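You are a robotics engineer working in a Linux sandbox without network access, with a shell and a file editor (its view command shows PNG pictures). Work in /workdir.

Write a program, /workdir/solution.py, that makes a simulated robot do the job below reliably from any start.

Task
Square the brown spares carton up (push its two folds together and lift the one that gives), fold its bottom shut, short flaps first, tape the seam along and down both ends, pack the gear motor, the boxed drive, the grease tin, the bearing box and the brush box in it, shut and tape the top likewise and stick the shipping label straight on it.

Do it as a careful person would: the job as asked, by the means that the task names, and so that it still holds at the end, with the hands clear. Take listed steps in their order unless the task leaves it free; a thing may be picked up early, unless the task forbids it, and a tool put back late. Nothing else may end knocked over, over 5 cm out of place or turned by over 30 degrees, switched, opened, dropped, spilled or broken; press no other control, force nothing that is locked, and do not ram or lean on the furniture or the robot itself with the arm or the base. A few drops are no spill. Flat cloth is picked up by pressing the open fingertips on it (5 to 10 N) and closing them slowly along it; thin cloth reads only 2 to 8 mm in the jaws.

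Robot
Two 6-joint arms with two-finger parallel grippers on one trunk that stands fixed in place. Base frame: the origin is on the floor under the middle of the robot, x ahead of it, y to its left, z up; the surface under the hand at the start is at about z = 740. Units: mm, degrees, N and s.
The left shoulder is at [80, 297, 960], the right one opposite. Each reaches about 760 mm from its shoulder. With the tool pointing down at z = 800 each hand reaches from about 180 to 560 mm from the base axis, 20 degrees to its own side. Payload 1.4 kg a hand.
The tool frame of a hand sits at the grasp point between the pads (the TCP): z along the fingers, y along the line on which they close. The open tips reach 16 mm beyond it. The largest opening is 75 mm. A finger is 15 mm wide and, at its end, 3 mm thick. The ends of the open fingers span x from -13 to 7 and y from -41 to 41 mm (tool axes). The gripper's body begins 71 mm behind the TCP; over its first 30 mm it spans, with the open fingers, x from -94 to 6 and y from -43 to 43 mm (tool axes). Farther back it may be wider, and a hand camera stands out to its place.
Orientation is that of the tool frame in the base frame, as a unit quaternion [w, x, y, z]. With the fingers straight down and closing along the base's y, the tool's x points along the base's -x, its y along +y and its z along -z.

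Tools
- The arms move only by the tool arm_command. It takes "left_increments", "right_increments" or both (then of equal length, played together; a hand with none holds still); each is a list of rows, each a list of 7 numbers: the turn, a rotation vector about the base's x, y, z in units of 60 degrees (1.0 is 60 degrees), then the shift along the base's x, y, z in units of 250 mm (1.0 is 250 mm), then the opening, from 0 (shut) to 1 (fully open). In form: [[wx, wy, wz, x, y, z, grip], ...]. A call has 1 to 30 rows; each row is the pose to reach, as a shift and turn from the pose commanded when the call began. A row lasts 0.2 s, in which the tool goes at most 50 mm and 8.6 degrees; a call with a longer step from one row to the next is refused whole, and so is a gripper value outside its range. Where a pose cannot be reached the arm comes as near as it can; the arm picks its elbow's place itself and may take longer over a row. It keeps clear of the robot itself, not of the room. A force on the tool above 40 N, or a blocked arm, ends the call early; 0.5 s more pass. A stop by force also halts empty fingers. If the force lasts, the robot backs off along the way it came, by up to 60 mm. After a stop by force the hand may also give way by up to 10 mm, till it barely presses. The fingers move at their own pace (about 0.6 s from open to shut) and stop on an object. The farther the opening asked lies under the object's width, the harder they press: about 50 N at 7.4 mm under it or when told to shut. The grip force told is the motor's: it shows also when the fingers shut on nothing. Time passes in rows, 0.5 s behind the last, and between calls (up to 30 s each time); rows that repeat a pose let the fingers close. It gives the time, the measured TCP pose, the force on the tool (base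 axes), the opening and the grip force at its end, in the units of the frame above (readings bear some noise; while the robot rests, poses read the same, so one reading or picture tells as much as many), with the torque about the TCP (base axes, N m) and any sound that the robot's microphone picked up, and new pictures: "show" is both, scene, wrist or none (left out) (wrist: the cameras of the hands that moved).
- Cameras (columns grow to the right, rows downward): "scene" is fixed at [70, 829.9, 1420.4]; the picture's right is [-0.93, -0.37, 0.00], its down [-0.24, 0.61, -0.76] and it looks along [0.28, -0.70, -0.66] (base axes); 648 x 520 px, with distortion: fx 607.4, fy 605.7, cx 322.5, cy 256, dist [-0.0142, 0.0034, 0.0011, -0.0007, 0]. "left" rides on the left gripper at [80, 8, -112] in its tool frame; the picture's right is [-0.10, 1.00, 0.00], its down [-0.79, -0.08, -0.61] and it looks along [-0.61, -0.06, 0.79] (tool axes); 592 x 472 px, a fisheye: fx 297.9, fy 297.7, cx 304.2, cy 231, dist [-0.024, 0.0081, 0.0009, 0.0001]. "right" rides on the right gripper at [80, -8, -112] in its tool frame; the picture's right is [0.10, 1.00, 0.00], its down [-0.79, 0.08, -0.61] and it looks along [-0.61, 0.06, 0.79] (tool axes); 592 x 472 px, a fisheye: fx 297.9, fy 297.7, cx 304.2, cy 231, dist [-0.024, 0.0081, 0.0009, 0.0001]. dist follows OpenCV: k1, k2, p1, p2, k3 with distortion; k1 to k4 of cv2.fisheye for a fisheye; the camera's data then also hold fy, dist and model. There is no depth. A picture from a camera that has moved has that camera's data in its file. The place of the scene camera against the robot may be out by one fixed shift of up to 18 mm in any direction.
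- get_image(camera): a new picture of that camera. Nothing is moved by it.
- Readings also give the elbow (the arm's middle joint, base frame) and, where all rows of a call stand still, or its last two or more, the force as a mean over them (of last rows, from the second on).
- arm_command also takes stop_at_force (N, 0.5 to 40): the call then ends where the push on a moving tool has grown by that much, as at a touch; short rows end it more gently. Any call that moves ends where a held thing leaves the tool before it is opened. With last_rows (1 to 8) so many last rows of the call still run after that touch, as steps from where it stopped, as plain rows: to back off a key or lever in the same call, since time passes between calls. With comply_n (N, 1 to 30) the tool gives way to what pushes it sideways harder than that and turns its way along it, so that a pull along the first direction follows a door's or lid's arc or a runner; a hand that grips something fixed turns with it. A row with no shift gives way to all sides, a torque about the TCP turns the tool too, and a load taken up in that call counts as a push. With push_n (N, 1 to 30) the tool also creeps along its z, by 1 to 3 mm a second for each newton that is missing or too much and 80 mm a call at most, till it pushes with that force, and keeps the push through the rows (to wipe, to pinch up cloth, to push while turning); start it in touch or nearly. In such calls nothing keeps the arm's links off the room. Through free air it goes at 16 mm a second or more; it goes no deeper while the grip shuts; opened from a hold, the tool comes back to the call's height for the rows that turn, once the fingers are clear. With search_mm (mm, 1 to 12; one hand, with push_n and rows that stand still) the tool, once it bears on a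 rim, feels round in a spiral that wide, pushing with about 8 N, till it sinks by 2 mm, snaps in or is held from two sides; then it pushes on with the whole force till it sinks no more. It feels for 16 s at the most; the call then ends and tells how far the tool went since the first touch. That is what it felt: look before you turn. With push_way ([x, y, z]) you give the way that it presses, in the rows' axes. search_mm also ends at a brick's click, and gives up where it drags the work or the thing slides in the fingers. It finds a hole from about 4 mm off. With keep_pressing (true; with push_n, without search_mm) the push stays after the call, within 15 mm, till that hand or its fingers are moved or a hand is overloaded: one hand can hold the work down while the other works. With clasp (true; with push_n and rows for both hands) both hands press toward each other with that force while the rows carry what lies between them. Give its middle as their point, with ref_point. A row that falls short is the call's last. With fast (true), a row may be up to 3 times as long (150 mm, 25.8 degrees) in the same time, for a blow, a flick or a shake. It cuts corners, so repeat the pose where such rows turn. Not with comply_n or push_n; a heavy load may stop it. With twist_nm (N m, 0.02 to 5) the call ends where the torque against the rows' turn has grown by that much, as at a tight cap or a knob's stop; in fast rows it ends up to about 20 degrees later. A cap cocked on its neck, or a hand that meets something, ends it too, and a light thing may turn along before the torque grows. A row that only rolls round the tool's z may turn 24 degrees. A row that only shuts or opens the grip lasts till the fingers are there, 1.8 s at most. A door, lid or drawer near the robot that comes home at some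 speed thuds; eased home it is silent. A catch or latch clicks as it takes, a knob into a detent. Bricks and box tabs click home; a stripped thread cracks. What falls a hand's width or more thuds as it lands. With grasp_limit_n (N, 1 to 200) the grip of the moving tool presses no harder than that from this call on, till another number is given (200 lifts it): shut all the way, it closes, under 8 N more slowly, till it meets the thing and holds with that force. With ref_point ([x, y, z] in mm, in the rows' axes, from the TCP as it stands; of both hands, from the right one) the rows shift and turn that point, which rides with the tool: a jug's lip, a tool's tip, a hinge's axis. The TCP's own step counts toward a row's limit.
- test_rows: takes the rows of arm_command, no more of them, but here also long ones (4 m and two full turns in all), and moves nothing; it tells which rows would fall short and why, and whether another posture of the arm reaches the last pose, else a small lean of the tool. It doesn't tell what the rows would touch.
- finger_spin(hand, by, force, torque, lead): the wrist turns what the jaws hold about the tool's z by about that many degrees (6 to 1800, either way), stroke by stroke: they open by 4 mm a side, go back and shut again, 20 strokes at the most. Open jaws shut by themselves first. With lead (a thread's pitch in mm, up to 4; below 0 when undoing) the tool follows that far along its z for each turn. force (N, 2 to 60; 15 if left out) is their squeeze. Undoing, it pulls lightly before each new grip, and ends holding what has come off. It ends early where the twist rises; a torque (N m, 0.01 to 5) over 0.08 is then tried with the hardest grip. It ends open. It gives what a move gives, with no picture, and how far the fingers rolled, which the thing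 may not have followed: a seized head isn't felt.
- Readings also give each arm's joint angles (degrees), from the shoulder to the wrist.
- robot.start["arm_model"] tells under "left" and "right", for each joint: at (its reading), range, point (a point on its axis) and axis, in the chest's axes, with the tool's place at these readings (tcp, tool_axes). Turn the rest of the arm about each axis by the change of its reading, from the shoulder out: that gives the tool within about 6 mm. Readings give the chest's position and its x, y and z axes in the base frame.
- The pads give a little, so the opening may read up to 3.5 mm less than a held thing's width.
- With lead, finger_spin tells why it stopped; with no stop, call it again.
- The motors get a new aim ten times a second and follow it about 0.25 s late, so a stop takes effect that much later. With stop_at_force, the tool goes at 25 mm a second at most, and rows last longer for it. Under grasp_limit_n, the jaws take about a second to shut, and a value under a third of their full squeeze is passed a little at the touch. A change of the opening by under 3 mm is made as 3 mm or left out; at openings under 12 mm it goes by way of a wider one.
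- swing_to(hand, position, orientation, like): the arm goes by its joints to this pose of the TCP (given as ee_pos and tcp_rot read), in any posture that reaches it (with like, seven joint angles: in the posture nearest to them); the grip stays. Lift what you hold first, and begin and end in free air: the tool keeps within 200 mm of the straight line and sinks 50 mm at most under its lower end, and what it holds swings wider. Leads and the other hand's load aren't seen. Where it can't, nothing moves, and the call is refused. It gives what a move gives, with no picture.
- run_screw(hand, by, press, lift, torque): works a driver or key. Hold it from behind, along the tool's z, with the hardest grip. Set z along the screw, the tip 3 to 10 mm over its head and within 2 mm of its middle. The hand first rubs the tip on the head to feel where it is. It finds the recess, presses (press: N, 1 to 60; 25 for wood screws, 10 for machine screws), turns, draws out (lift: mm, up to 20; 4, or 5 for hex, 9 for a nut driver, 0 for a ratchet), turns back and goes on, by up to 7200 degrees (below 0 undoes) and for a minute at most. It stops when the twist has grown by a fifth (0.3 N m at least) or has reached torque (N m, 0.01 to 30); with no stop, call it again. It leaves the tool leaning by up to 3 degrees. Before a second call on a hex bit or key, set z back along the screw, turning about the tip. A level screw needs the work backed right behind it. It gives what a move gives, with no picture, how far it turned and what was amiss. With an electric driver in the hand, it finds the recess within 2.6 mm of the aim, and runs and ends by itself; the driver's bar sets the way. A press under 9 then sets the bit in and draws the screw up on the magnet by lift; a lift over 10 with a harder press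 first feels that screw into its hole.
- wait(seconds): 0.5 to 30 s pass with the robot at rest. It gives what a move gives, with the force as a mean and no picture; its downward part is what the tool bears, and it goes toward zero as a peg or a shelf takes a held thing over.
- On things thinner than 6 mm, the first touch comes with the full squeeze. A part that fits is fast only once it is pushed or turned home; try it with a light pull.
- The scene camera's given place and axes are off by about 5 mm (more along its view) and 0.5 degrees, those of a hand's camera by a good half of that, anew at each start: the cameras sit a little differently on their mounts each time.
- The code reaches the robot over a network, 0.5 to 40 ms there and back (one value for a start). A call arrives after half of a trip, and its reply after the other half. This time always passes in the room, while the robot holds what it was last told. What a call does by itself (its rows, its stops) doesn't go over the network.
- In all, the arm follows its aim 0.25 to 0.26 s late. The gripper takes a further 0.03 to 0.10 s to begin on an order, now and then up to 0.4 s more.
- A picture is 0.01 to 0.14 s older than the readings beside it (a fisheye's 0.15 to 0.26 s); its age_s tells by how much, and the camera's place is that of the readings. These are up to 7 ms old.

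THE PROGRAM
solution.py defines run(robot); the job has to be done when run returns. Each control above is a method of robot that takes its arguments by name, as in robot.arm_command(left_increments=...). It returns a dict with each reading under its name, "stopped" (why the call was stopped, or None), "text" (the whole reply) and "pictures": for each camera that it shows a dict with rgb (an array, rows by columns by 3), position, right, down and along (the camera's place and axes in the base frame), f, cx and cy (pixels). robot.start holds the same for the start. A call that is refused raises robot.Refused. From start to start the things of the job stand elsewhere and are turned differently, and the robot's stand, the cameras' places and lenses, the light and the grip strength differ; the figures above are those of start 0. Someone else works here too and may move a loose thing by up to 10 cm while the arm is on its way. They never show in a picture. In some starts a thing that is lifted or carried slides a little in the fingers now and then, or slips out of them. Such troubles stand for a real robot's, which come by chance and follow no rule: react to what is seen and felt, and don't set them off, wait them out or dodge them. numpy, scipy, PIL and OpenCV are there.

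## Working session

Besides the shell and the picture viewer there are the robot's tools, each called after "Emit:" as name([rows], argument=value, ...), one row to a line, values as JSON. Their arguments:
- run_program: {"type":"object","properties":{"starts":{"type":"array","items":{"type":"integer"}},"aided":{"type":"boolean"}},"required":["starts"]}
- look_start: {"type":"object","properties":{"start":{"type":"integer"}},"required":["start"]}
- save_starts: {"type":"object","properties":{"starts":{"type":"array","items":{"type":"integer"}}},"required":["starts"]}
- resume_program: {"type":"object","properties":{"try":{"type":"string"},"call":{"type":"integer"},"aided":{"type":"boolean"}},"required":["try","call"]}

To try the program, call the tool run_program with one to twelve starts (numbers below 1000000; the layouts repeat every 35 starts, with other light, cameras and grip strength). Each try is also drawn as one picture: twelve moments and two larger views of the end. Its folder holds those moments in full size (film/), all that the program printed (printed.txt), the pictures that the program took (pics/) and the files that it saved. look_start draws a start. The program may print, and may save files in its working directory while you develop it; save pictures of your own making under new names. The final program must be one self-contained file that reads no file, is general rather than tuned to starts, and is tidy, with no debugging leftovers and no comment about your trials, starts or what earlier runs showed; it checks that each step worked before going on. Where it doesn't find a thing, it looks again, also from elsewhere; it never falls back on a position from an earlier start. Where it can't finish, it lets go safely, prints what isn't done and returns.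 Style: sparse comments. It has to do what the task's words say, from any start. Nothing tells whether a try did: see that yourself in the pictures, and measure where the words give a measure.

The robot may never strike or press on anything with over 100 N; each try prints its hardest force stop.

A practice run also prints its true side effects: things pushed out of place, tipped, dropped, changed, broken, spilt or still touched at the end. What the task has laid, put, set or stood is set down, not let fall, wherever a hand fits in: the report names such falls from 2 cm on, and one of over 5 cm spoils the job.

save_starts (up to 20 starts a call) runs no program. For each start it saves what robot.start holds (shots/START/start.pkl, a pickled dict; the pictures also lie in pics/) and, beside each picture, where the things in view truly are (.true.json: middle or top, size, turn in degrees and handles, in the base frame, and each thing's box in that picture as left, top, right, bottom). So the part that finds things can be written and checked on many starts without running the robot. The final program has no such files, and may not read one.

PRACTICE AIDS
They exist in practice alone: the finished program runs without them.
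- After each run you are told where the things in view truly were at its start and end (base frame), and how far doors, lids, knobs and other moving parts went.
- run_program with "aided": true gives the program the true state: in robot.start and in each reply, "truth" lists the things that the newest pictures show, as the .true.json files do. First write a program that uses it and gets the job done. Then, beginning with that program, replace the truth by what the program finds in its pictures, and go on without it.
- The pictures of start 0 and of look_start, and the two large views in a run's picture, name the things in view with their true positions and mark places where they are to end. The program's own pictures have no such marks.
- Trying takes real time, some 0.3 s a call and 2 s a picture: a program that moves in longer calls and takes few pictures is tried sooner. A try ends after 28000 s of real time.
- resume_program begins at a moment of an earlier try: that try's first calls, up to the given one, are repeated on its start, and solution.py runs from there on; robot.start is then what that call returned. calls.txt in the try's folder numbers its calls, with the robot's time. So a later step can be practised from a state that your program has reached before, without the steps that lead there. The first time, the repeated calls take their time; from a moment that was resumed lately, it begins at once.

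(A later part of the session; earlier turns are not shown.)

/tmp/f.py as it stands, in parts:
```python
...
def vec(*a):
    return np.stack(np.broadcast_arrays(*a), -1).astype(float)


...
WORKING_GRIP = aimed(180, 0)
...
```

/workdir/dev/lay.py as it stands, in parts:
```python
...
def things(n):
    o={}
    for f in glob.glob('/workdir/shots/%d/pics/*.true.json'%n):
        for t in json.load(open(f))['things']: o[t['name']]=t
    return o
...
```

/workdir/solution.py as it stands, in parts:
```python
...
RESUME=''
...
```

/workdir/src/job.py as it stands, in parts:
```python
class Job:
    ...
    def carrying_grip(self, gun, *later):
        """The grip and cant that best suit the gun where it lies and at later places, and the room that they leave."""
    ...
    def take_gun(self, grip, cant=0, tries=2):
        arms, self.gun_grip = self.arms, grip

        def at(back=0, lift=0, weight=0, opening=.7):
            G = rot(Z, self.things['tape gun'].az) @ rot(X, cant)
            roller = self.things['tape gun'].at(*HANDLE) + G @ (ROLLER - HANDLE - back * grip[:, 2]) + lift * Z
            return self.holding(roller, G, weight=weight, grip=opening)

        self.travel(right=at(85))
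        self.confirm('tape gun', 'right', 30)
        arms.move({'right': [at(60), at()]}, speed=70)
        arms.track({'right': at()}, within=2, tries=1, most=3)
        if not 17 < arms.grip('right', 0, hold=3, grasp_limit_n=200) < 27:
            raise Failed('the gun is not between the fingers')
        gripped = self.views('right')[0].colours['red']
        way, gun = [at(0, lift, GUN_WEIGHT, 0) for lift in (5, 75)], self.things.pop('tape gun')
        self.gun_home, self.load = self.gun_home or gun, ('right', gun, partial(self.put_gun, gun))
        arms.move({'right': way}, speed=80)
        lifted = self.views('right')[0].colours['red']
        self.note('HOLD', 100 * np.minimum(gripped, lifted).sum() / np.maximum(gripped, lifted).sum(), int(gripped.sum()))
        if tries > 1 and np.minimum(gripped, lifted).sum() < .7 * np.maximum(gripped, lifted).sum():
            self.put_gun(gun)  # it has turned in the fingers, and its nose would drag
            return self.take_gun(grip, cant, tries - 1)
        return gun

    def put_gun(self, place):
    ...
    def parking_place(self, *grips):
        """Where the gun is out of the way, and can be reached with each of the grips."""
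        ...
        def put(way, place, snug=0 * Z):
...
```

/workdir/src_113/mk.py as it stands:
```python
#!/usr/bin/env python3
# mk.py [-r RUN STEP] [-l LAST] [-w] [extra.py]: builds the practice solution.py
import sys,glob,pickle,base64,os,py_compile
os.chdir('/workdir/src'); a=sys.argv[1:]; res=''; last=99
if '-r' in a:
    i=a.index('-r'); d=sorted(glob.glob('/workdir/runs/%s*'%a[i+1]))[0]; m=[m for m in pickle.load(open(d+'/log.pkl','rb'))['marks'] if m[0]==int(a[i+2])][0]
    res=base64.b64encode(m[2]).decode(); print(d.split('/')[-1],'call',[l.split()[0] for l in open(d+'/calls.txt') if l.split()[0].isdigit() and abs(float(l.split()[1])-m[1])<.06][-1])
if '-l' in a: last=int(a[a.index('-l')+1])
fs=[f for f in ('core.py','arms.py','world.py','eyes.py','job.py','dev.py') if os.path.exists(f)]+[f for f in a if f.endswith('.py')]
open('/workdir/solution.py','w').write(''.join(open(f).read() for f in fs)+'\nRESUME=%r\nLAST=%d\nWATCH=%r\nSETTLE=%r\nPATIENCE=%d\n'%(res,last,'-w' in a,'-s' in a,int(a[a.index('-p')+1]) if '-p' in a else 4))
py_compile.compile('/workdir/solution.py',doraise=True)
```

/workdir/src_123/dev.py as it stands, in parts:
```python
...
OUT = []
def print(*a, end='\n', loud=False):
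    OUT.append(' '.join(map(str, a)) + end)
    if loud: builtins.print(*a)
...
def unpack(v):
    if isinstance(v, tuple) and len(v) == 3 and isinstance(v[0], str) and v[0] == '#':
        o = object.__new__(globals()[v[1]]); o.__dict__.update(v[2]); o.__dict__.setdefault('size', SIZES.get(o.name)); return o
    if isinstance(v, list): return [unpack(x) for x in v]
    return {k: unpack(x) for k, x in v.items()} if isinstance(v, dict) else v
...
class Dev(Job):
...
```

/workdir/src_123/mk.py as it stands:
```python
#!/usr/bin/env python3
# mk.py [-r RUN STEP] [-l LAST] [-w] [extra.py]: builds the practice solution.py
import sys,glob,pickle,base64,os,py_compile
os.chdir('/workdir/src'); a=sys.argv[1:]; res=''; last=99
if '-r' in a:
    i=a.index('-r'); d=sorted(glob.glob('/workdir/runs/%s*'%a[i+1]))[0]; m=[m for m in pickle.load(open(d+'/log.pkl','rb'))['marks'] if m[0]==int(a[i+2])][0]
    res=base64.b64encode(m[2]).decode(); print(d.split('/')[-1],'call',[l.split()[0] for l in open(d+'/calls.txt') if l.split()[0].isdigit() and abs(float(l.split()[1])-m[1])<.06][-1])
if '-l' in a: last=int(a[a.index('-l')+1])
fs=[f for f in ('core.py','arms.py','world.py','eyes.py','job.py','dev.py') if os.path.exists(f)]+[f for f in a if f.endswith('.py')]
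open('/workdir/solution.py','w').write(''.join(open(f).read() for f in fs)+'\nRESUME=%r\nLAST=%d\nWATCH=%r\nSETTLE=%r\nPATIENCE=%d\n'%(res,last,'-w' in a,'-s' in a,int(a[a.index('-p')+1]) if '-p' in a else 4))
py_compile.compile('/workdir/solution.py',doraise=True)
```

```bash
cd /workdir; ls runs/134_start84/pics | grep right.png | tr '\n' ' '; ls runs/132_start84/pics | grep png | tr '\n' ' '; python3 - <<'EOF'
import cv2,numpy as np,glob
def ramp(x,a,b): return np.clip((x-a)/(b-a),0,1)
def red(f):
    logs=np.log(cv2.GaussianBlur(np.float32(cv2.imread(f)[...,::-1]),(0,0),.7)+6); m=logs.shape[1]//2
    grey=np.median(logs[-50:-7,m-40:m+50],(0,1)); r,g,b=np.moveaxis(logs-grey+grey.mean(),-1,0)
    return ramp(-(g-(r+b)/2),.1,.3)*ramp(r-b,.3,.7)
A=sorted(glob.glob('runs/134_start84/pics/*right.png')); B=sorted(glob.glob('runs/132_start84/pics/*right.png'))[-1]
for f in A[4:8]:
    a,b=red(f),red(B); print(f,int(a.sum()),round(np.minimum(a,b).sum()/np.maximum(a,b).sum(),2))
EOF
```

```text
000_right.png 003_right.png 006_right.png 009_right.png 012_right.png 017_right.png 019_right.png 026_right.png 029_right.png 034_right.png 036_right.png 043_right.png 019_scene.png 020_right.png runs/134_start84/pics/012_right.png 9516 0.28
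runs/134_start84/pics/017_right.png 24681 0.61
runs/134_start84/pics/019_right.png 24690 0.6
runs/134_start84/pics/026_right.png 10750 0.27
```

```bash
cd /workdir/src; sed -i 's/np.minimum(gripped, lifted).sum() < .7 \*/np.minimum(gripped, lifted).sum() < .8 */' job.py; sed -n 498,532p job.py; cat > /workdir/dev/sh5.py <<'EOF'


def run(robot):
    job = Dev(robot)
    first, state, sent, *cal = pickle.loads(base64.b64decode(RESUME)); job.__dict__.update(unpack(state)); job.arms.calibration.__dict__.update(*cal)
    job.arms.sent['right'] = (*job.arms.sent['right'][:2], 0)
    try:
        grip, cant, _ = job.carrying_grip(job.things['tape gun'])
        place = job.parking_place(grip, WORKING_GRIP)
        job.gun_grip = grip; gun = job.things.pop('tape gun'); gun = gun.put(gun.centre + vec(2, -7, 0), gun.az)
        job.put_gun(gun)
        job.take_gun(grip, cant, 1)
        job.put_gun(place)
    except Failed as e:
        print('FAILED', e)
    builtins.print(''.join(OUT))
EOF
./mk.py -r 131_start84 1 /workdir/dev/sh5.py
```

```text
        return grips[k], cant[k], room[k]

    def take_gun(self, grip, cant=0, tries=2):
        arms, self.gun_grip = self.arms, grip

        def at(back=0, lift=0, weight=0, opening=.7):
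            G = rot(Z, self.things['tape gun'].az) @ rot(X, cant)
            roller = self.things['tape gun'].at(*HANDLE) + G @ (ROLLER - HANDLE - back * grip[:, 2]) + lift * Z
            return self.holding(roller, G, weight=weight, grip=opening)

        self.travel(right=at(85))
        self.confirm('tape gun', 'right', 30)
        arms.move({'right': [at(60), at()]}, speed=70)
        arms.track({'right': at()}, within=2, tries=1, most=3)
        if not 17 < arms.grip('right', 0, hold=3, grasp_limit_n=200) < 27:
            raise Failed('the gun is not between the fingers')
        gripped = self.views('right')[0].colours['red']
        way, gun = [at(0, lift, GUN_WEIGHT, 0) for lift in (5, 75)], self.things.pop('tape gun')
        self.gun_home, self.load = self.gun_home or gun, ('right', gun, partial(self.put_gun, gun))
        arms.move({'right': way}, speed=80)
        lifted = self.views('right')[0].colours['red']
        self.note('HOLD', 100 * np.minimum(gripped, lifted).sum() / np.maximum(gripped, lifted).sum(), int(gripped.sum()))
        if tries > 1 and np.minimum(gripped, lifted).sum() < .8 * np.maximum(gripped, lifted).sum():
            self.put_gun(gun)  # it has turned in the fingers, and its nose would drag
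            return self.take_gun(grip, cant, tries - 1)
        return gun

    def put_gun(self, place):
        def at(by, weight=GUN_WEIGHT, opening=0):
            return self.holding(place.at(*ROLLER) + by, rot(Z, place.az), weight=weight, grip=opening)

        self.travel(right=at(75 * Z), loads=self.gun_load())
        self.arms.move({'right': [at(12 * Z)]}, speed=90)
        self.arms.move({'right': [at(0), at(0, 0)]}, speed=35)
        self.things['tape gun'], self.load = place, None
131_start84 call 8
```

Emit:
resume_program(try="131_start84", call=15, aided=true)

```text
start 84: the program ran to its end; ended at 45 s after 20 calls; force stops 0; side effects: none; picture: runs/135_start84/film.png
truly, at the start (base frame, mm): brown spares carton middle [496.0, 77.0, 742.0], turned -76.0 degrees; gear motor middle [456.0, -458.0, 760.0], turned 71.0 degrees; brown spares carton inside top [452.0, 67.0, 823.0], turned -76.0 degrees; boxed drive middle [471.0, 452.0, 756.0], turned -70.0 degrees; grease tin middle [556.0, -458.0, 760.0], turned 124.0 degrees; bearing box middle [394.0, 270.0, 754.0], turned 76.0 degrees; brush box middle [450.0, 348.0, 751.0], turned -126.0 degrees; shipping label middle [665.0, 236.0, 815.0], turned -76.0 degrees; brown spares carton left bottom flap middle [402.0, 91.0, 748.0], turned to 0.0 degrees (shut 90.0, open 0.0); brown spares carton front bottom flap middle [407.0, 56.0, 742.0], turned to 0.0 degrees (shut 90.0, open 0.0); brown spares carton left wall middle [487.0, 111.0, 748.0], turned to 2.0 degrees (shut 90.0, open 0.0); brown spares carton left top flap middle [572.0, 132.0, 748.0], turned to 0.0 degrees (shut 90.0, open 0.0); brown spares carton front top flap middle [584.0, 99.0, 742.0], turned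 to 0.0 degrees (shut 90.0, open 0.0); red tape gun middle [508.0, -289.0, 769.0], turned 17.0 degrees; brown spares carton back bottom flap middle [445.0, -100.0, 751.0], turned to 0.0 degrees (shut 90.0, open 0.0); brown spares carton back wall middle [533.0, -78.0, 751.0], turned to 178.0 degrees (shut 90.0, open 0.0)
truly, at the end (base frame, mm): brown spares carton middle [496.0, 77.0, 742.0], turned -76.0 degrees; gear motor middle [456.0, -458.0, 760.0], turned 71.0 degrees; brown spares carton inside top [452.0, 67.0, 823.0], turned -76.0 degrees; boxed drive middle [471.0, 452.0, 756.0], turned -70.0 degrees; grease tin middle [556.0, -458.0, 760.0], turned 124.0 degrees; bearing box middle [394.0, 270.0, 754.0], turned 76.0 degrees; brush box middle [450.0, 348.0, 751.0], turned -126.0 degrees; shipping label middle [665.0, 236.0, 815.0], turned -76.0 degrees; red tape gun middle [366.0, -622.0, 769.0], turned 24.0 degrees; brown spares carton left bottom flap middle [402.0, 91.0, 748.0], turned to 0.0 degrees (shut 90.0, open 0.0); brown spares carton left wall middle [487.0, 111.0, 748.0], turned to 2.0 degrees (shut 90.0, open 0.0); brown spares carton front bottom flap middle [407.0, 56.0, 742.0], turned to 0.0 degrees (shut 90.0, open 0.0); brown spares carton left top flap middle [572.0, 132.0, 748.0], turned to 0.0 degrees (shut 90.0, open 0.0); brown spares carton front top flap middle [584.0, 99.0, 742.0], turned to 0.0 degrees (shut 90.0, open 0.0)
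truly, parts that move: brown spares carton left bottom flap turns from 90 (shut) to 0 (open) degrees: 0 at the start, 0 to 0 on the way, 0 at the end; brown spares carton front bottom flap turns from 90 (shut) to 0 (open) degrees: 0 at the start, 0 to 0 on the way, 0 at the end; brown spares carton left wall turns from 90 (shut) to 0 (open) degrees: 2 at the start, 2 to 2 on the way, 2 at the end; brown spares carton left top flap turns from 90 (shut) to 0 (open) degrees: 0 at the start, 0 to 0 on the way, 0 at the end; brown spares carton front top flap turns from 90 (shut) to 0 (open) degrees: 0 at the start, 0 to 0 on the way, 0 at the end; brown spares carton back bottom flap turns from 90 (shut) to 0 (open) degrees: 0 at the start, 0 to 0 on the way, 0 at the end; brown spares carton back wall turns from 90 (shut) to 0 (open) degrees: 178 at the start, 178 to 178 on the way, 178 at the end; brown spares carton right bottom flap turns from 90 (shut) to 0 (open) degrees: -0 at the start, -0 to -0 on the way, -0 at the end
  grip 20.0 0.0 42.0
  park [ 359.5 -621.1   24.8] [61.8]
  spot moved [ 38. -12.] -5 tape(-10,-4,1)
  spot moved [ 8. -2.] -1 tape(-3,-6,0)
  HOLD 96.88262 23680
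  spot moved [-6. -8.] 0 tape(-12,-8,1)
```

```bash
cd /workdir/src; ./mkfinal.py; cd ..; cp solution.py final_136.py; rm -rf src_136; cp -r src src_136; diff final_123.py final_136.py; grep -c "truth\|self.note\|self.watch\|open(" solution.py
```

```text
unused globals set()
tape unused set() missing {'speed'}
unused attrs set()
2056 lines; longest 130 ; over 140: 0
1352,1353c1352,1358
<         under = [(-110, 5, 45), (-64, 5, 45), (-50, 36, 45)] if least < -45 else [(-72, 50, 45)] if least < -12 else []
<         there = under + [(-30, 50, 45), (0, 48, 45), (28, 47, 45), (48, 42, 45), (54, 20, 42)] + deep
---
>         first = []
>         if least < -12:
>             first = [(-110, 5, 45), (-64, 5, 45), (-50, 36, 45)] if least < -45 else [(-72, 50, 45)]
>         elif angles[leader] < 12 and c.hinge == STANDING and c.facing(Y) % 2 == 0:
>             # The lower finger's pad starts a short flap: its friction keeps the open tube from shearing.
>             first = [(22, 112, 45), (54, 112, 45), (74, 109, 45), (94, 100, 45), (54, 112, 45), (-30, 106, 45)]
>         there = first + [(-30, 50, 45), (0, 48, 45), (28, 47, 45), (48, 42, 45), (54, 20, 42)] + deep
1476c1481
<     def take_gun(self, grip, cant=0):
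---
>     def take_gun(self, grip, cant=0, tries=2):
1489a1495
>         gripped = self.views('right')[0].colours['red']
1492a1499,1502
>         lifted = self.views('right')[0].colours['red']
>         if tries > 1 and np.minimum(gripped, lifted).sum() < .8 * np.maximum(gripped, lifted).sum():
>             self.put_gun(gun)  # it has turned in the fingers, and its nose would drag
>             return self.take_gun(grip, cant, tries - 1)
0
```

Emit:
run_program(starts=[94,95,96,97,98,99,100,101,102,103,104,105])

```text
start 94: the program ran to its end; ended at 999 s after 497 calls; force stops 0; side effects: none; picture: runs/136_start94/film.png
truly, at the start (base frame, mm): brown spares carton middle [471.0, 66.0, 742.0], turned -77.0 degrees; gear motor middle [411.0, -506.0, 760.0], turned 72.0 degrees; brown spares carton inside top [427.0, 56.0, 823.0], turned -77.0 degrees; boxed drive middle [477.0, 282.0, 756.0], turned 35.0 degrees; grease tin middle [680.0, -482.0, 760.0], turned 7.0 degrees; bearing box middle [386.0, 318.0, 754.0], turned -28.0 degrees; brush box middle [661.0, 385.0, 751.0], turned 134.0 degrees; shipping label middle [742.0, 197.0, 815.0], turned -70.0 degrees; brown spares carton left bottom flap middle [377.0, 80.0, 748.0], turned to 0.0 degrees (shut 90.0, open 0.0); brown spares carton left wall middle [463.0, 100.0, 748.0], turned to 2.0 degrees (shut 90.0, open 0.0); brown spares carton front bottom flap middle [382.0, 45.0, 742.0], turned to 0.0 degrees (shut 90.0, open 0.0); brown spares carton back bottom flap middle [418.0, -111.0, 751.0], turned to 0.0 degrees (shut 90.0, open 0.0); brown spares carton left top flap middle [548.0, 120.0, 748.0], turned to 0.0 degrees (shut 90.0, open 0.0); brown spares carton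 right bottom flap middle [430.0, -144.0, 745.0], turned to -0.0 degrees (shut 90.0, open 0.0); brown spares carton front top flap middle [560.0, 87.0, 742.0], turned to 0.0 degrees (shut 90.0, open 0.0); brown spares carton back wall middle [507.0, -90.0, 751.0], turned to 178.0 degrees (shut 90.0, open 0.0)
truly, at the end (base frame, mm): brown spares carton middle [488.0, 57.0, 792.0], turned -28.0 degrees; shipping label middle [472.0, 12.0, 845.0], turned -118.0 degrees; brown spares carton left top flap middle [382.0, 19.0, 839.0], turned to 90.0 degrees (shut 90.0, open 0.0); brown spares carton back top flap middle [430.0, -51.0, 843.0], turned to 90.2 degrees (shut 90.0, open 0.0); brown spares carton left wall middle [346.0, 39.0, 792.0], turned to 90.5 degrees (shut 90.0, open 0.0); brown spares carton back wall middle [411.0, -88.0, 792.0], turned to 89.5 degrees (shut 90.0, open 0.0); brown spares carton front top flap middle [470.0, 21.0, 843.0], turned to 90.3 degrees (shut 90.0, open 0.0); brown spares carton right top flap middle [518.0, -50.0, 839.0], turned to 90.0 degrees (shut 90.0, open 0.0); brown spares carton right wall middle [553.0, -69.0, 792.0], turned to 90.5 degrees (shut 90.0, open 0.0)
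truly, parts that move: brown spares carton left bottom flap turns from 90 (shut) to 0 (open) degrees: 0 at the start, 0 to 142.8 on the way, 89.7 at the end; brown spares carton left wall turns from 90 (shut) to 0 (open) degrees: 2 at the start, 2 to 135 on the way, 90.5 at the end; brown spares carton front bottom flap turns from 90 (shut) to 0 (open) degrees: 0 at the start, -4.4 to 90.3 on the way, 90 at the end; brown spares carton back bottom flap turns from 90 (shut) to 0 (open) degrees: 0 at the start, -4 to 90.3 on the way, 90 at the end; brown spares carton left top flap turns from 90 (shut) to 0 (open) degrees: 0 at the start, -73.4 to 129.4 on the way, 90 at the end; brown spares carton right bottom flap turns from 90 (shut) to 0 (open) degrees: -0 at the start, -0.1 to 143.4 on the way, 89.7 at the end; brown spares carton front top flap turns from 90 (shut) to 0 (open) degrees: 0 at the start, -1.3 to 90.3 on the way, 90.3 at the end; brown spares carton back wall turns from 90 (shut) to 0 (open) degrees: 178 at the start, 45 to 178 on the way, 89.5 at the end

start 95: the program ran to its end; ended at 981 s after 500 calls; force stops 0; side effects: none; picture: runs/136_start95/film.png
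truly, at the start (base frame, mm): brown spares carton middle [364.0, 26.0, 742.0], turned -88.0 degrees; gear motor middle [300.0, -485.0, 760.0], turned -133.0 degrees; brown spares carton inside top [320.0, 25.0, 823.0], turned -88.0 degrees; boxed drive middle [384.0, 309.0, 756.0], turned -97.0 degrees; grease tin middle [470.0, -502.0, 760.0], turned -81.0 degrees; bearing box middle [348.0, 196.0, 754.0], turned -38.0 degrees; brush box middle [258.0, 231.0, 751.0], turned -135.0 degrees; shipping label middle [524.0, 290.0, 815.0], turned -94.0 degrees; brown spares carton left wall middle [363.0, 62.0, 748.0], turned to 2.0 degrees (shut 90.0, open 0.0); brown spares carton left bottom flap middle [276.0, 59.0, 748.0], turned to 0.0 degrees (shut 90.0, open 0.0); brown spares carton left top flap middle [451.0, 64.0, 748.0], turned to 0.0 degrees (shut 90.0, open 0.0); brown spares carton front bottom flap middle [273.0, 24.0, 742.0], turned to 0.0 degrees (shut 90.0, open 0.0); brown spares carton front top flap middle [456.0, 29.0, 742.0], turned to 0.0 degrees (shut 90.0, open 0.0); label feeder middle [550.0, 288.0, 777.0], turned -94.0 degrees; red tape gun middle [391.0, -319.0, 769.0], turned 11.0 degrees; brown spares carton back wall middle [369.0, -133.0, 751.0], turned to 178.0 degrees (shut 90.0, open 0.0)
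truly, at the end (base frame, mm): brown spares carton middle [430.0, 70.0, 792.0], turned -26.0 degrees; shipping label middle [411.0, 27.0, 845.0], turned -116.0 degrees; red tape gun middle [393.0, -313.0, 769.0], turned 13.0 degrees; brown spares carton back top flap middle [379.0, -42.0, 843.0], turned to 90.2 degrees (shut 90.0, open 0.0); brown spares carton left top flap middle [328.0, 30.0, 839.0], turned to 90.0 degrees (shut 90.0, open 0.0); brown spares carton back wall middle [361.0, -79.0, 792.0], turned to 91.2 degrees (shut 90.0, open 0.0); brown spares carton left wall middle [291.0, 47.0, 792.0], turned to 88.8 degrees (shut 90.0, open 0.0); brown spares carton front top flap middle [412.0, 33.0, 843.0], turned to 90.3 degrees (shut 90.0, open 0.0); brown spares carton right top flap middle [464.0, -39.0, 839.0], turned to 90.0 degrees (shut 90.0, open 0.0); label feeder middle [550.0, 288.0, 777.0], turned -94.0 degrees; brown spares carton right wall middle [501.0, -56.0, 792.0], turned to 88.8 degrees (shut 90.0, open 0.0)
truly, parts that move: brown spares carton left wall turns from 90 (shut) to 0 (open) degrees: 2 at the start, 2 to 135 on the way, 88.8 at the end; brown spares carton left bottom flap turns from 90 (shut) to 0 (open) degrees: 0 at the start, 0 to 147 on the way, 89.7 at the end; brown spares carton left top flap turns from 90 (shut) to 0 (open) degrees: 0 at the start, -73.1 to 128.4 on the way, 90 at the end; brown spares carton front bottom flap turns from 90 (shut) to 0 (open) degrees: 0 at the start, -5.8 to 90.3 on the way, 90 at the end; brown spares carton front top flap turns from 90 (shut) to 0 (open) degrees: 0 at the start, -0.7 to 90.3 on the way, 90.3 at the end; brown spares carton back wall turns from 90 (shut) to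 0 (open) degrees: 178 at the start, 45 to 178 on the way, 91.2 at the end; brown spares carton right bottom flap turns from 90 (shut) to 0 (open) degrees: -0 at the start, -0 to 144.4 on the way, 89.7 at the end; brown spares carton back bottom flap turns from 90 (shut) to 0 (open) degrees: 0 at the start, -2.7 to 90.3 on the way, 90 at the end

start 96: the program ran to its end; ended at 982 s after 493 calls; force stops 1, the hardest at 40 N; side effects: none; picture: runs/136_start96/film.png
truly, at the start (base frame, mm): brown spares carton middle [535.0, 230.0, 742.0], turned -90.0 degrees; gear motor middle [472.0, -304.0, 760.0], turned 21.0 degrees; boxed drive middle [536.0, 426.0, 756.0], turned 103.0 degrees; grease tin middle [624.0, -316.0, 760.0], turned -110.0 degrees; bearing box middle [391.0, 428.0, 754.0], turned 0.0 degrees; brush box middle [463.0, 574.0, 751.0], turned 5.0 degrees; shipping label middle [655.0, 445.0, 815.0], turned -90.0 degrees; brown spares carton back bottom flap middle [444.0, 70.0, 751.0], turned to 0.0 degrees (shut 90.0, open 0.0); brown spares carton left bottom flap middle [448.0, 265.0, 748.0], turned to 0.0 degrees (shut 90.0, open 0.0); brown spares carton front bottom flap middle [444.0, 230.0, 742.0], turned to 0.0 degrees (shut 90.0, open 0.0); brown spares carton left wall middle [535.0, 265.0, 748.0], turned to 2.0 degrees (shut 90.0, open 0.0); brown spares carton back wall middle [535.0, 70.0, 751.0], turned to 178.0 degrees (shut 90.0, open 0.0); red tape gun middle [559.0, -146.0, 769.0], turned 10.0 degrees; brown spares carton left top flap middle [622.0, 265.0, 748.0], turned to 0.0 degrees (shut 90.0, open 0.0); brown spares carton back top flap middle [626.0, 70.0, 751.0], turned to 0.0 degrees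 (shut 90.0, open 0.0); brown spares carton front top flap middle [626.0, 230.0, 742.0], turned to 0.0 degrees (shut 90.0, open 0.0)
truly, at the end (base frame, mm): brown spares carton middle [466.0, 144.0, 792.0], turned -19.0 degrees; shipping label middle [448.0, 101.0, 845.0], turned -108.0 degrees; brown spares carton left top flap middle [367.0, 91.0, 839.0], turned to 90.0 degrees (shut 90.0, open 0.0); brown spares carton left wall middle [328.0, 104.0, 792.0], turned to 90.2 degrees (shut 90.0, open 0.0); brown spares carton front top flap middle [452.0, 105.0, 843.0], turned to 90.3 degrees (shut 90.0, open 0.0); brown spares carton back top flap middle [425.0, 28.0, 843.0], turned to 90.2 degrees (shut 90.0, open 0.0); brown spares carton back wall middle [412.0, -11.0, 792.0], turned to 89.8 degrees (shut 90.0, open 0.0); brown spares carton right top flap middle [511.0, 42.0, 839.0], turned to 90.0 degrees (shut 90.0, open 0.0); red tape gun middle [562.0, -127.0, 769.0], turned 12.0 degrees; brown spares carton right wall middle [549.0, 28.0, 792.0], turned to 90.2 degrees (shut 90.0, open 0.0)
truly, parts that move: brown spares carton back bottom flap turns from 90 (shut) to 0 (open) degrees: 0 at the start, -3.1 to 90.3 on the way, 90 at the end; brown spares carton left bottom flap turns from 90 (shut) to 0 (open) degrees: 0 at the start, 0 to 144.2 on the way, 89.7 at the end; brown spares carton front bottom flap turns from 90 (shut) to 0 (open) degrees: 0 at the start, -4.6 to 90.3 on the way, 90 at the end; brown spares carton left wall turns from 90 (shut) to 0 (open) degrees: 2 at the start, 2 to 133.4 on the way, 90.2 at the end; brown spares carton back wall turns from 90 (shut) to 0 (open) degrees: 178 at the start, 46.6 to 178 on the way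, 89.8 at the end; brown spares carton left top flap turns from 90 (shut) to 0 (open) degrees: 0 at the start, -73.4 to 127.3 on the way, 90 at the end; brown spares carton back top flap turns from 90 (shut) to 0 (open) degrees: 0 at the start, -7.4 to 90.3 on the way, 90.2 at the end; brown spares carton front top flap turns from 90 (shut) to 0 (open) degrees: 0 at the start, -1.3 to 90.3 on the way, 90.3 at the end

start 97: the program ran to its end; ended at 976 s after 497 calls; force stops 0; side effects: none; picture: runs/136_start97/film.png
truly, at the start (base frame, mm): gear motor middle [299.0, -298.0, 760.0], turned -94.0 degrees; brown spares carton inside top [378.0, 221.0, 823.0], turned -100.0 degrees; boxed drive middle [268.0, 367.0, 756.0], turned -82.0 degrees; grease tin middle [481.0, -295.0, 760.0], turned 94.0 degrees; bearing box middle [418.0, 417.0, 754.0], turned -94.0 degrees; brush box middle [322.0, 447.0, 751.0], turned 178.0 degrees; shipping label middle [509.0, 432.0, 815.0], turned -89.0 degrees; brown spares carton left bottom flap middle [342.0, 262.0, 748.0], turned to 0.0 degrees (shut 90.0, open 0.0); brown spares carton front bottom flap middle [332.0, 228.0, 742.0], turned to 0.0 degrees (shut 90.0, open 0.0); brown spares carton left wall middle [428.0, 248.0, 748.0], turned to 2.0 degrees (shut 90.0, open 0.0); label feeder middle [535.0, 432.0, 777.0], turned -89.0 degrees; red tape gun middle [483.0, -181.0, 769.0], turned 2.0 degrees; brown spares carton left top flap middle [514.0, 233.0, 748.0], turned to 0.0 degrees (shut 90.0, open 0.0); brown spares carton front top flap middle [512.0, 198.0, 742.0], turned to 0.0 degrees (shut 90.0, open 0.0); brown spares carton back bottom flap middle [305.0, 71.0, 751.0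], turned to 0.0 degrees (shut 90.0, open 0.0); brown spares carton back wall middle [395.0, 55.0, 751.0], turned to 178.0 degrees (shut 90.0, open 0.0)
truly, at the end (base frame, mm): brown spares carton middle [405.0, 102.0, 792.0], turned -24.0 degrees; shipping label middle [390.0, 63.0, 845.0], turned -113.0 degrees; brown spares carton left top flap middle [302.0, 58.0, 839.0], turned to 90.0 degrees (shut 90.0, open 0.0); brown spares carton front top flap middle [389.0, 65.0, 843.0], turned to 90.3 degrees (shut 90.0, open 0.0); brown spares carton left wall middle [265.0, 74.0, 792.0], turned to 90.0 degrees (shut 90.0, open 0.0); brown spares carton back top flap middle [355.0, -11.0, 843.0], turned to 90.2 degrees (shut 90.0, open 0.0); brown spares carton back wall middle [338.0, -48.0, 792.0], turned to 90.0 degrees (shut 90.0, open 0.0); brown spares carton right top flap middle [441.0, -4.0, 839.0], turned to 90.0 degrees (shut 90.0, open 0.0); red tape gun middle [491.0, -180.0, 769.0], turned 3.0 degrees; label feeder middle [535.0, 432.0, 777.0], turned -89.0 degrees; brown spares carton right wall middle [478.0, -21.0, 792.0], turned to 90.0 degrees (shut 90.0, open 0.0)
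truly, parts that move: brown spares carton left bottom flap turns from 90 (shut) to 0 (open) degrees: 0 at the start, 0 to 142 on the way, 89.7 at the end; brown spares carton front bottom flap turns from 90 (shut) to 0 (open) degrees: 0 at the start, -6.7 to 90.3 on the way, 90 at the end; brown spares carton left wall turns from 90 (shut) to 0 (open) degrees: 2 at the start, 2 to 135 on the way, 90 at the end; brown spares carton left top flap turns from 90 (shut) to 0 (open) degrees: 0 at the start, -73.2 to 124.3 on the way, 90 at the end; brown spares carton front top flap turns from 90 (shut) to 0 (open) degrees: 0 at the start, -2.1 to 90.3 on the way, 90.3 at the end; brown spares carton back bottom flap turns from 90 (shut) to 0 (open) degrees: 0 at the start, -3.2 to 90.3 on the way, 90 at the end; brown spares carton back wall turns from 90 (shut) to 0 (open) degrees: 178 at the start, 45 to 178 on the way, 90 at the end; brown spares carton right bottom flap turns from 90 (shut) to 0 (open) degrees: -0 at the start, -0 to 144 on the way, 89.7 at the end

start 98: the program ran to its end; ended at 939 s after 461 calls; force stops 0; side effects: none; picture: runs/136_start98/film.png
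truly, at the start (base frame, mm): brown spares carton middle [535.0, 130.0, 742.0], turned -90.0 degrees; gear motor middle [421.0, -401.0, 760.0], turned 102.0 degrees; brown spares carton inside top [490.0, 130.0, 823.0], turned -90.0 degrees; boxed drive middle [406.0, 328.0, 756.0], turned 150.0 degrees; grease tin middle [608.0, -392.0, 760.0], turned -59.0 degrees; bearing box middle [440.0, 490.0, 754.0], turned 55.0 degrees; brush box middle [526.0, 435.0, 751.0], turned 34.0 degrees; shipping label middle [655.0, 345.0, 815.0], turned -90.0 degrees; brown spares carton left bottom flap middle [448.0, 165.0, 748.0], turned to 0.0 degrees (shut 90.0, open 0.0); brown spares carton back bottom flap middle [444.0, -30.0, 751.0], turned to 0.0 degrees (shut 90.0, open 0.0); brown spares carton right bottom flap middle [448.0, -65.0, 745.0], turned to -0.0 degrees (shut 90.0, open 0.0); brown spares carton front bottom flap middle [444.0, 130.0, 742.0], turned to 0.0 degrees (shut 90.0, open 0.0); brown spares carton left wall middle [535.0, 165.0, 748.0], turned to 2.0 degrees (shut 90.0, open 0.0); brown spares carton back wall middle [535.0, -30.0, 751.0], turned to 178.0 degrees (shut 90.0, open 0.0); brown spares carton right wall middle [535.0, -65.0, 745.0], turned to 2.0 degrees (shut 90.0, open 0.0); brown spares carton left top flap middle [622.0, 165.0, 748.0], turned to 0.0 degrees (shut 90.0, open 0.0)
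truly, at the end (base frame, mm): brown spares carton middle [500.0, 60.0, 792.0], turned -30.0 degrees; shipping label middle [472.0, 16.0, 845.0], turned -121.0 degrees; brown spares carton left top flap middle [391.0, 28.0, 839.0], turned to 90.0 degrees (shut 90.0, open 0.0); brown spares carton left wall middle [356.0, 49.0, 792.0], turned to 91.1 degrees (shut 90.0, open 0.0); brown spares carton back top flap middle [435.0, -45.0, 843.0], turned to 90.2 degrees (shut 90.0, open 0.0); brown spares carton back wall middle [414.0, -80.0, 792.0], turned to 88.9 degrees (shut 90.0, open 0.0); brown spares carton front top flap middle [479.0, 24.0, 843.0], turned to 90.3 degrees (shut 90.0, open 0.0); brown spares carton right top flap middle [523.0, -48.0, 839.0], turned to 90.0 degrees (shut 90.0, open 0.0); red tape gun middle [564.0, -256.0, 769.0], turned 10.0 degrees; brown spares carton right wall middle [557.0, -70.0, 792.0], turned to 91.1 degrees (shut 90.0, open 0.0)
truly, parts that move: brown spares carton left bottom flap turns from 90 (shut) to 0 (open) degrees: 0 at the start, 0 to 145.3 on the way, 89.7 at the end; brown spares carton back bottom flap turns from 90 (shut) to 0 (open) degrees: 0 at the start, -3.1 to 90.3 on the way, 90 at the end; brown spares carton right bottom flap turns from 90 (shut) to 0 (open) degrees: -0 at the start, -0.1 to 142.1 on the way, 89.7 at the end; brown spares carton front bottom flap turns from 90 (shut) to 0 (open) degrees: 0 at the start, -2.1 to 90.3 on the way, 90 at the end; brown spares carton left wall turns from 90 (shut) to 0 (open) degrees: 2 at the start, 2 to 135 on the way, 91.1 at the end; brown spares carton back wall turns from 90 (shut) to 0 (open) degrees: 178 at the start, 45 to 178 on the way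, 88.9 at the end; brown spares carton right wall turns from 90 (shut) to 0 (open) degrees: 2 at the start, 2 to 135 on the way, 91.1 at the end; brown spares carton left top flap turns from 90 (shut) to 0 (open) degrees: 0 at the start, -73.3 to 129.6 on the way, 90 at the end

start 99: the program ran to its end; ended at 943 s after 474 calls; force stops 0; side effects: none; picture: runs/136_start99/film.png
truly, at the start (base frame, mm): brown spares carton middle [466.0, 157.0, 742.0], turned -75.0 degrees; gear motor middle [368.0, -357.0, 760.0], turned 124.0 degrees; brown spares carton inside top [423.0, 146.0, 823.0], turned -75.0 degrees; boxed drive middle [481.0, 469.0, 756.0], turned 130.0 degrees; grease tin middle [606.0, -352.0, 760.0], turned 78.0 degrees; bearing box middle [404.0, 352.0, 754.0], turned -82.0 degrees; brush box middle [352.0, 473.0, 751.0], turned -19.0 degrees; shipping label middle [610.0, 322.0, 815.0], turned -79.0 degrees; brown spares carton back bottom flap middle [420.0, -21.0, 751.0], turned to 0.0 degrees (shut 90.0, open 0.0); brown spares carton front bottom flap middle [378.0, 133.0, 742.0], turned to 0.0 degrees (shut 90.0, open 0.0); brown spares carton left bottom flap middle [372.0, 168.0, 748.0], turned to 0.0 degrees (shut 90.0, open 0.0); brown spares carton back wall middle [508.0, 3.0, 751.0], turned to 178.0 degrees (shut 90.0, open 0.0); brown spares carton left wall middle [457.0, 191.0, 748.0], turned to 2.0 degrees (shut 90.0, open 0.0); red tape gun middle [470.0, -194.0, 769.0], turned 16.0 degrees; brown spares carton back top flap middle [596.0, 27.0, 751.0], turned to 0.0 degrees (shut 90.0, open 0.0); brown spares carton front top flap middle [554.0, 181.0, 742.0], turned to 0.0 degrees (shut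 90.0, open 0.0)
truly, at the end (base frame, mm): brown spares carton middle [425.0, 85.0, 792.0], turned -26.0 degrees; shipping label middle [405.0, 33.0, 845.0], turned -116.0 degrees; brown spares carton left top flap middle [321.0, 44.0, 839.0], turned to 90.0 degrees (shut 90.0, open 0.0); brown spares carton front top flap middle [408.0, 48.0, 843.0], turned to 90.3 degrees (shut 90.0, open 0.0); brown spares carton left wall middle [284.0, 62.0, 792.0], turned to 90.1 degrees (shut 90.0, open 0.0); brown spares carton back top flap middle [372.0, -26.0, 843.0], turned to 90.2 degrees (shut 90.0, open 0.0); brown spares carton back wall middle [354.0, -62.0, 792.0], turned to 89.9 degrees (shut 90.0, open 0.0); red tape gun middle [473.0, -201.0, 769.0], turned 16.0 degrees; brown spares carton right top flap middle [458.0, -22.0, 839.0], turned to 90.0 degrees (shut 90.0, open 0.0); brown spares carton right wall middle [495.0, -39.0, 792.0], turned to 90.1 degrees (shut 90.0, open 0.0); label feeder middle [635.0, 327.0, 777.0], turned -79.0 degrees
truly, parts that move: brown spares carton back bottom flap turns from 90 (shut) to 0 (open) degrees: 0 at the start, -2.2 to 90.3 on the way, 90 at the end; brown spares carton front bottom flap turns from 90 (shut) to 0 (open) degrees: 0 at the start, -5.4 to 90.3 on the way, 90 at the end; brown spares carton left bottom flap turns from 90 (shut) to 0 (open) degrees: 0 at the start, 0 to 142.3 on the way, 89.7 at the end; brown spares carton back wall turns from 90 (shut) to 0 (open) degrees: 178 at the start, 45 to 178 on the way, 89.9 at the end; brown spares carton left wall turns from 90 (shut) to 0 (open) degrees: 2 at the start, 2 to 135 on the way, 90.1 at the end; brown spares carton back top flap turns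 from 90 (shut) to 0 (open) degrees: 0 at the start, -8.5 to 90.3 on the way, 90.2 at the end; brown spares carton front top flap turns from 90 (shut) to 0 (open) degrees: 0 at the start, -0.2 to 90.3 on the way, 90.3 at the end; brown spares carton left top flap turns from 90 (shut) to 0 (open) degrees: 0 at the start, -73.6 to 123.2 on the way, 90 at the end

start 100: the program ran to its end; ended at 981 s after 501 calls; force stops 0; side effects: none; picture: runs/136_start100/film.png
truly, at the start (base frame, mm): gear motor middle [371.0, -494.0, 760.0], turned 81.0 degrees; brown spares carton inside top [440.0, 30.0, 823.0], turned -90.0 degrees; boxed drive middle [366.0, 186.0, 756.0], turned -91.0 degrees; grease tin middle [549.0, -508.0, 760.0], turned 45.0 degrees; bearing box middle [426.0, 277.0, 754.0], turned 90.0 degrees; brush box middle [367.0, 367.0, 751.0], turned -102.0 degrees; shipping label middle [605.0, 245.0, 815.0], turned -90.0 degrees; brown spares carton left bottom flap middle [398.0, 65.0, 748.0], turned to 0.0 degrees (shut 90.0, open 0.0); brown spares carton front bottom flap middle [394.0, 30.0, 742.0], turned to 0.0 degrees (shut 90.0, open 0.0); brown spares carton left wall middle [485.0, 65.0, 748.0], turned to 2.0 degrees (shut 90.0, open 0.0); red tape gun middle [509.0, -346.0, 769.0], turned 10.0 degrees; brown spares carton back bottom flap middle [394.0, -130.0, 751.0], turned to 0.0 degrees (shut 90.0, open 0.0); brown spares carton left top flap middle [572.0, 65.0, 748.0], turned to 0.0 degrees (shut 90.0, open 0.0); brown spares carton front top flap middle [576.0, 30.0, 742.0], turned to 0.0 degrees (shut 90.0, open 0.0); brown spares carton right bottom flap middle [398.0, -165.0, 745.0], turned to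 -0.0 degrees (shut 90.0, open 0.0); brown spares carton back wall middle [485.0, -130.0, 751.0], turned to 178.0 degrees (shut 90.0, open 0.0)
truly, at the end (base frame, mm): brown spares carton middle [439.0, 58.0, 792.0], turned -29.0 degrees; shipping label middle [415.0, 8.0, 845.0], turned -120.0 degrees; brown spares carton back top flap middle [381.0, -50.0, 843.0], turned to 90.2 degrees (shut 90.0, open 0.0); brown spares carton back wall middle [361.0, -86.0, 792.0], turned to 90.3 degrees (shut 90.0, open 0.0); brown spares carton left top flap middle [333.0, 23.0, 839.0], turned to 90.0 degrees (shut 90.0, open 0.0); brown spares carton left wall middle [298.0, 42.0, 792.0], turned to 89.7 degrees (shut 90.0, open 0.0); brown spares carton front top flap middle [420.0, 23.0, 843.0], turned to 90.3 degrees (shut 90.0, open 0.0); brown spares carton right top flap middle [467.0, -50.0, 839.0], turned to 90.0 degrees (shut 90.0, open 0.0); red tape gun middle [507.0, -347.0, 769.0], turned 11.0 degrees; brown spares carton right wall middle [503.0, -70.0, 792.0], turned to 89.7 degrees (shut 90.0, open 0.0); label feeder middle [631.0, 245.0, 777.0], turned -90.0 degrees
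truly, parts that move: brown spares carton left bottom flap turns from 90 (shut) to 0 (open) degrees: 0 at the start, 0 to 142.2 on the way, 89.7 at the end; brown spares carton front bottom flap turns from 90 (shut) to 0 (open) degrees: 0 at the start, -2.4 to 90.3 on the way, 90 at the end; brown spares carton left wall turns from 90 (shut) to 0 (open) degrees: 2 at the start, 2 to 135 on the way, 89.7 at the end; brown spares carton back bottom flap turns from 90 (shut) to 0 (open) degrees: 0 at the start, -4.6 to 90.3 on the way, 90 at the end; brown spares carton left top flap turns from 90 (shut) to 0 (open) degrees: 0 at the start, -73.2 to 126.9 on the way, 90 at the end; brown spares carton front top flap turns from 90 (shut) to 0 (open) degrees: 0 at the start, -2.2 to 90.3 on the way, 90.3 at the end; brown spares carton right bottom flap turns from 90 (shut) to 0 (open) degrees: -0 at the start, -0.1 to 140 on the way, 89.7 at the end; brown spares carton back wall turns from 90 (shut) to 0 (open) degrees: 178 at the start, 45 to 178 on the way, 90.3 at the end

start 101: the program ran to its end; ended at 985 s after 500 calls; force stops 0; side effects: none; picture: runs/136_start101/film.png
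truly, at the start (base frame, mm): brown spares carton middle [503.0, 111.0, 742.0], turned -115.0 degrees; gear motor middle [359.0, -311.0, 760.0], turned -174.0 degrees; brown spares carton inside top [463.0, 129.0, 823.0], turned -115.0 degrees; boxed drive middle [617.0, 448.0, 756.0], turned 78.0 degrees; grease tin middle [563.0, -363.0, 760.0], turned -63.0 degrees; bearing box middle [531.0, 370.0, 754.0], turned 18.0 degrees; brush box middle [470.0, 479.0, 751.0], turned -139.0 degrees; shipping label middle [667.0, 321.0, 815.0], turned -83.0 degrees; brown spares carton right wall middle [420.0, -66.0, 745.0], turned to 2.0 degrees (shut 90.0, open 0.0); brown spares carton right top flap middle [500.0, -103.0, 745.0], turned to -0.0 degrees (shut 90.0, open 0.0); red tape gun middle [571.0, -181.0, 769.0], turned 12.0 degrees; brown spares carton right bottom flap middle [341.0, -29.0, 745.0], turned to -0.0 degrees (shut 90.0, open 0.0); brown spares carton back wall middle [435.0, -34.0, 751.0], turned to 178.0 degrees (shut 90.0, open 0.0); brown spares carton back top flap middle [518.0, -73.0, 751.0], turned to 0.0 degrees (shut 90.0, open 0.0)
truly, at the end (base frame, mm): brown spares carton middle [447.0, 72.0, 792.0], turned -26.0 degrees; shipping label middle [422.0, 27.0, 845.0], turned -116.0 degrees; brown spares carton back top flap middle [395.0, -39.0, 843.0], turned to 89.5 degrees (shut 90.0, open 0.0); brown spares carton left top flap middle [344.0, 31.0, 839.0], turned to 90.0 degrees (shut 90.0, open 0.0); brown spares carton back wall middle [378.0, -76.0, 792.0], turned to 90.5 degrees (shut 90.0, open 0.0); brown spares carton left wall middle [307.0, 49.0, 792.0], turned to 89.5 degrees (shut 90.0, open 0.0); brown spares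 carton front top flap middle [430.0, 36.0, 843.0], turned to 90.3 degrees (shut 90.0, open 0.0); brown spares carton right top flap middle [481.0, -35.0, 839.0], turned to 90.0 degrees (shut 90.0, open 0.0); brown spares carton right wall middle [518.0, -52.0, 792.0], turned to 89.5 degrees (shut 90.0, open 0.0); red tape gun middle [573.0, -162.0, 769.0], turned 14.0 degrees
truly, parts that move: brown spares carton right wall turns from 90 (shut) to 0 (open) degrees: 2 at the start, 2 to 135 on the way, 89.5 at the end; brown spares carton right top flap turns from 90 (shut) to 0 (open) degrees: -0 at the start, -73.6 to 126.7 on the way, 90 at the end; brown spares carton right bottom flap turns from 90 (shut) to 0 (open) degrees: -0 at the start, -0 to 137.4 on the way, 89.7 at the end; brown spares carton back wall turns from 90 (shut) to 0 (open) degrees: 178 at the start, 45 to 178 on the way, 90.5 at the end; brown spares carton back top flap turns from 90 (shut) to 0 (open) degrees: 0 at the start, -6.4 to 89.9 on the way, 89.5 at the end; brown spares carton left bottom flap turns from 90 (shut) to 0 (open) degrees: 0 at the start, -0.1 to 142.5 on the way, 89.7 at the end; brown spares carton front bottom flap turns from 90 (shut) to 0 (open) degrees: 0 at the start, -5.4 to 90.3 on the way, 90 at the end; brown spares carton left wall turns from 90 (shut) to 0 (open) degrees: 2 at the start, 2 to 135 on the way, 89.5 at the end

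start 102: the program ran to its end; ended at 946 s after 475 calls; force stops 0; side effects: none; picture: runs/136_start102/film.png
truly, at the start (base frame, mm): brown spares carton middle [435.0, 80.0, 742.0], turned -90.0 degrees; gear motor middle [316.0, -451.0, 760.0], turned -117.0 degrees; brown spares carton inside top [390.0, 80.0, 823.0], turned -90.0 degrees; boxed drive middle [319.0, 286.0, 756.0], turned 107.0 degrees; grease tin middle [477.0, -477.0, 760.0], turned 160.0 degrees; bearing box middle [383.0, 430.0, 754.0], turned 29.0 degrees; brush box middle [633.0, 106.0, 751.0], turned -129.0 degrees; shipping label middle [555.0, 295.0, 815.0], turned -90.0 degrees; brown spares carton left bottom flap middle [348.0, 115.0, 748.0], turned to 0.0 degrees (shut 90.0, open 0.0); brown spares carton front bottom flap middle [344.0, 80.0, 742.0], turned to 0.0 degrees (shut 90.0, open 0.0); red tape gun middle [459.0, -296.0, 769.0], turned 10.0 degrees; brown spares carton left wall middle [435.0, 115.0, 748.0], turned to 2.0 degrees (shut 90.0, open 0.0); brown spares carton left top flap middle [522.0, 115.0, 748.0], turned to 0.0 degrees (shut 90.0, open 0.0); brown spares carton back bottom flap middle [344.0, -80.0, 751.0], turned to 0.0 degrees (shut 90.0, open 0.0); brown spares carton front top flap middle [526.0, 80.0, 742.0], turned to 0.0 degrees (shut 90.0, open 0.0); brown spares carton back wall middle [435.0, -80.0, 751.0], turned to 178.0 degrees (shut 90.0, open 0.0)
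truly, at the end (base frame, mm): brown spares carton middle [442.0, 69.0, 792.0], turned -27.0 degrees; shipping label middle [421.0, 21.0, 845.0], turned -118.0 degrees; brown spares carton back top flap middle [389.0, -42.0, 843.0], turned to 90.2 degrees (shut 90.0, open 0.0); brown spares carton back wall middle [371.0, -78.0, 792.0], turned to 91.2 degrees (shut 90.0, open 0.0); brown spares carton left top flap middle [339.0, 31.0, 839.0], turned to 90.0 degrees (shut 90.0, open 0.0); red tape gun middle [471.0, -292.0, 769.0], turned 11.0 degrees; brown spares carton left wall middle [302.0, 48.0, 792.0], turned to 88.8 degrees (shut 90.0, open 0.0); brown spares carton front top flap middle [423.0, 33.0, 843.0], turned to 90.3 degrees (shut 90.0, open 0.0); label feeder middle [581.0, 295.0, 777.0], turned -90.0 degrees
truly, parts that move: brown spares carton left bottom flap turns from 90 (shut) to 0 (open) degrees: 0 at the start, 0 to 141.7 on the way, 89.7 at the end; brown spares carton front bottom flap turns from 90 (shut) to 0 (open) degrees: 0 at the start, -3.2 to 90.3 on the way, 90 at the end; brown spares carton left wall turns from 90 (shut) to 0 (open) degrees: 2 at the start, 2 to 135 on the way, 88.8 at the end; brown spares carton left top flap turns from 90 (shut) to 0 (open) degrees: 0 at the start, -73.4 to 130.3 on the way, 90 at the end; brown spares carton back bottom flap turns from 90 (shut) to 0 (open) degrees: 0 at the start, -3.4 to 90.3 on the way, 90 at the end; brown spares carton front top flap turns from 90 (shut) to 0 (open) degrees: 0 at the start, -1.1 to 90.3 on the way, 90.3 at the end; brown spares carton back wall turns from 90 (shut) to 0 (open) degrees: 178 at the start, 45 to 178 on the way, 91.2 at the end; brown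 spares carton right bottom flap turns from 90 (shut) to 0 (open) degrees: -0 at the start, -0 to 145.8 on the way, 89.7 at the end

start 103: the program ran to its end; ended at 1055 s after 533 calls; force stops 0; side effects: none; picture: runs/136_start103/film.png
truly, at the start (base frame, mm): brown spares carton middle [513.0, -16.0, 742.0], turned -105.0 degrees; gear motor middle [513.0, -511.0, 760.0], turned 74.0 degrees; brown spares carton inside top [470.0, -4.0, 823.0], turned -105.0 degrees; boxed drive middle [564.0, 284.0, 756.0], turned -159.0 degrees; grease tin middle [665.0, -492.0, 760.0], turned -134.0 degrees; bearing box middle [472.0, 215.0, 754.0], turned 128.0 degrees; brush box middle [449.0, 301.0, 751.0], turned 34.0 degrees; shipping label middle [665.0, 259.0, 815.0], turned -88.0 degrees; brown spares carton right wall middle [461.0, -204.0, 745.0], turned to 2.0 degrees (shut 90.0, open 0.0); brown spares carton right bottom flap middle [377.0, -181.0, 745.0], turned to -0.0 degrees (shut 90.0, open 0.0); red tape gun middle [616.0, -340.0, 769.0], turned 12.0 degrees; brown spares carton right top flap middle [545.0, -227.0, 745.0], turned to -0.0 degrees (shut 90.0, open 0.0); brown spares carton back wall middle [470.0, -170.0, 751.0], turned to 178.0 degrees (shut 90.0, open 0.0); brown spares carton back bottom flap middle [382.0, -146.0, 751.0], turned to 0.0 degrees (shut 90.0, open 0.0)
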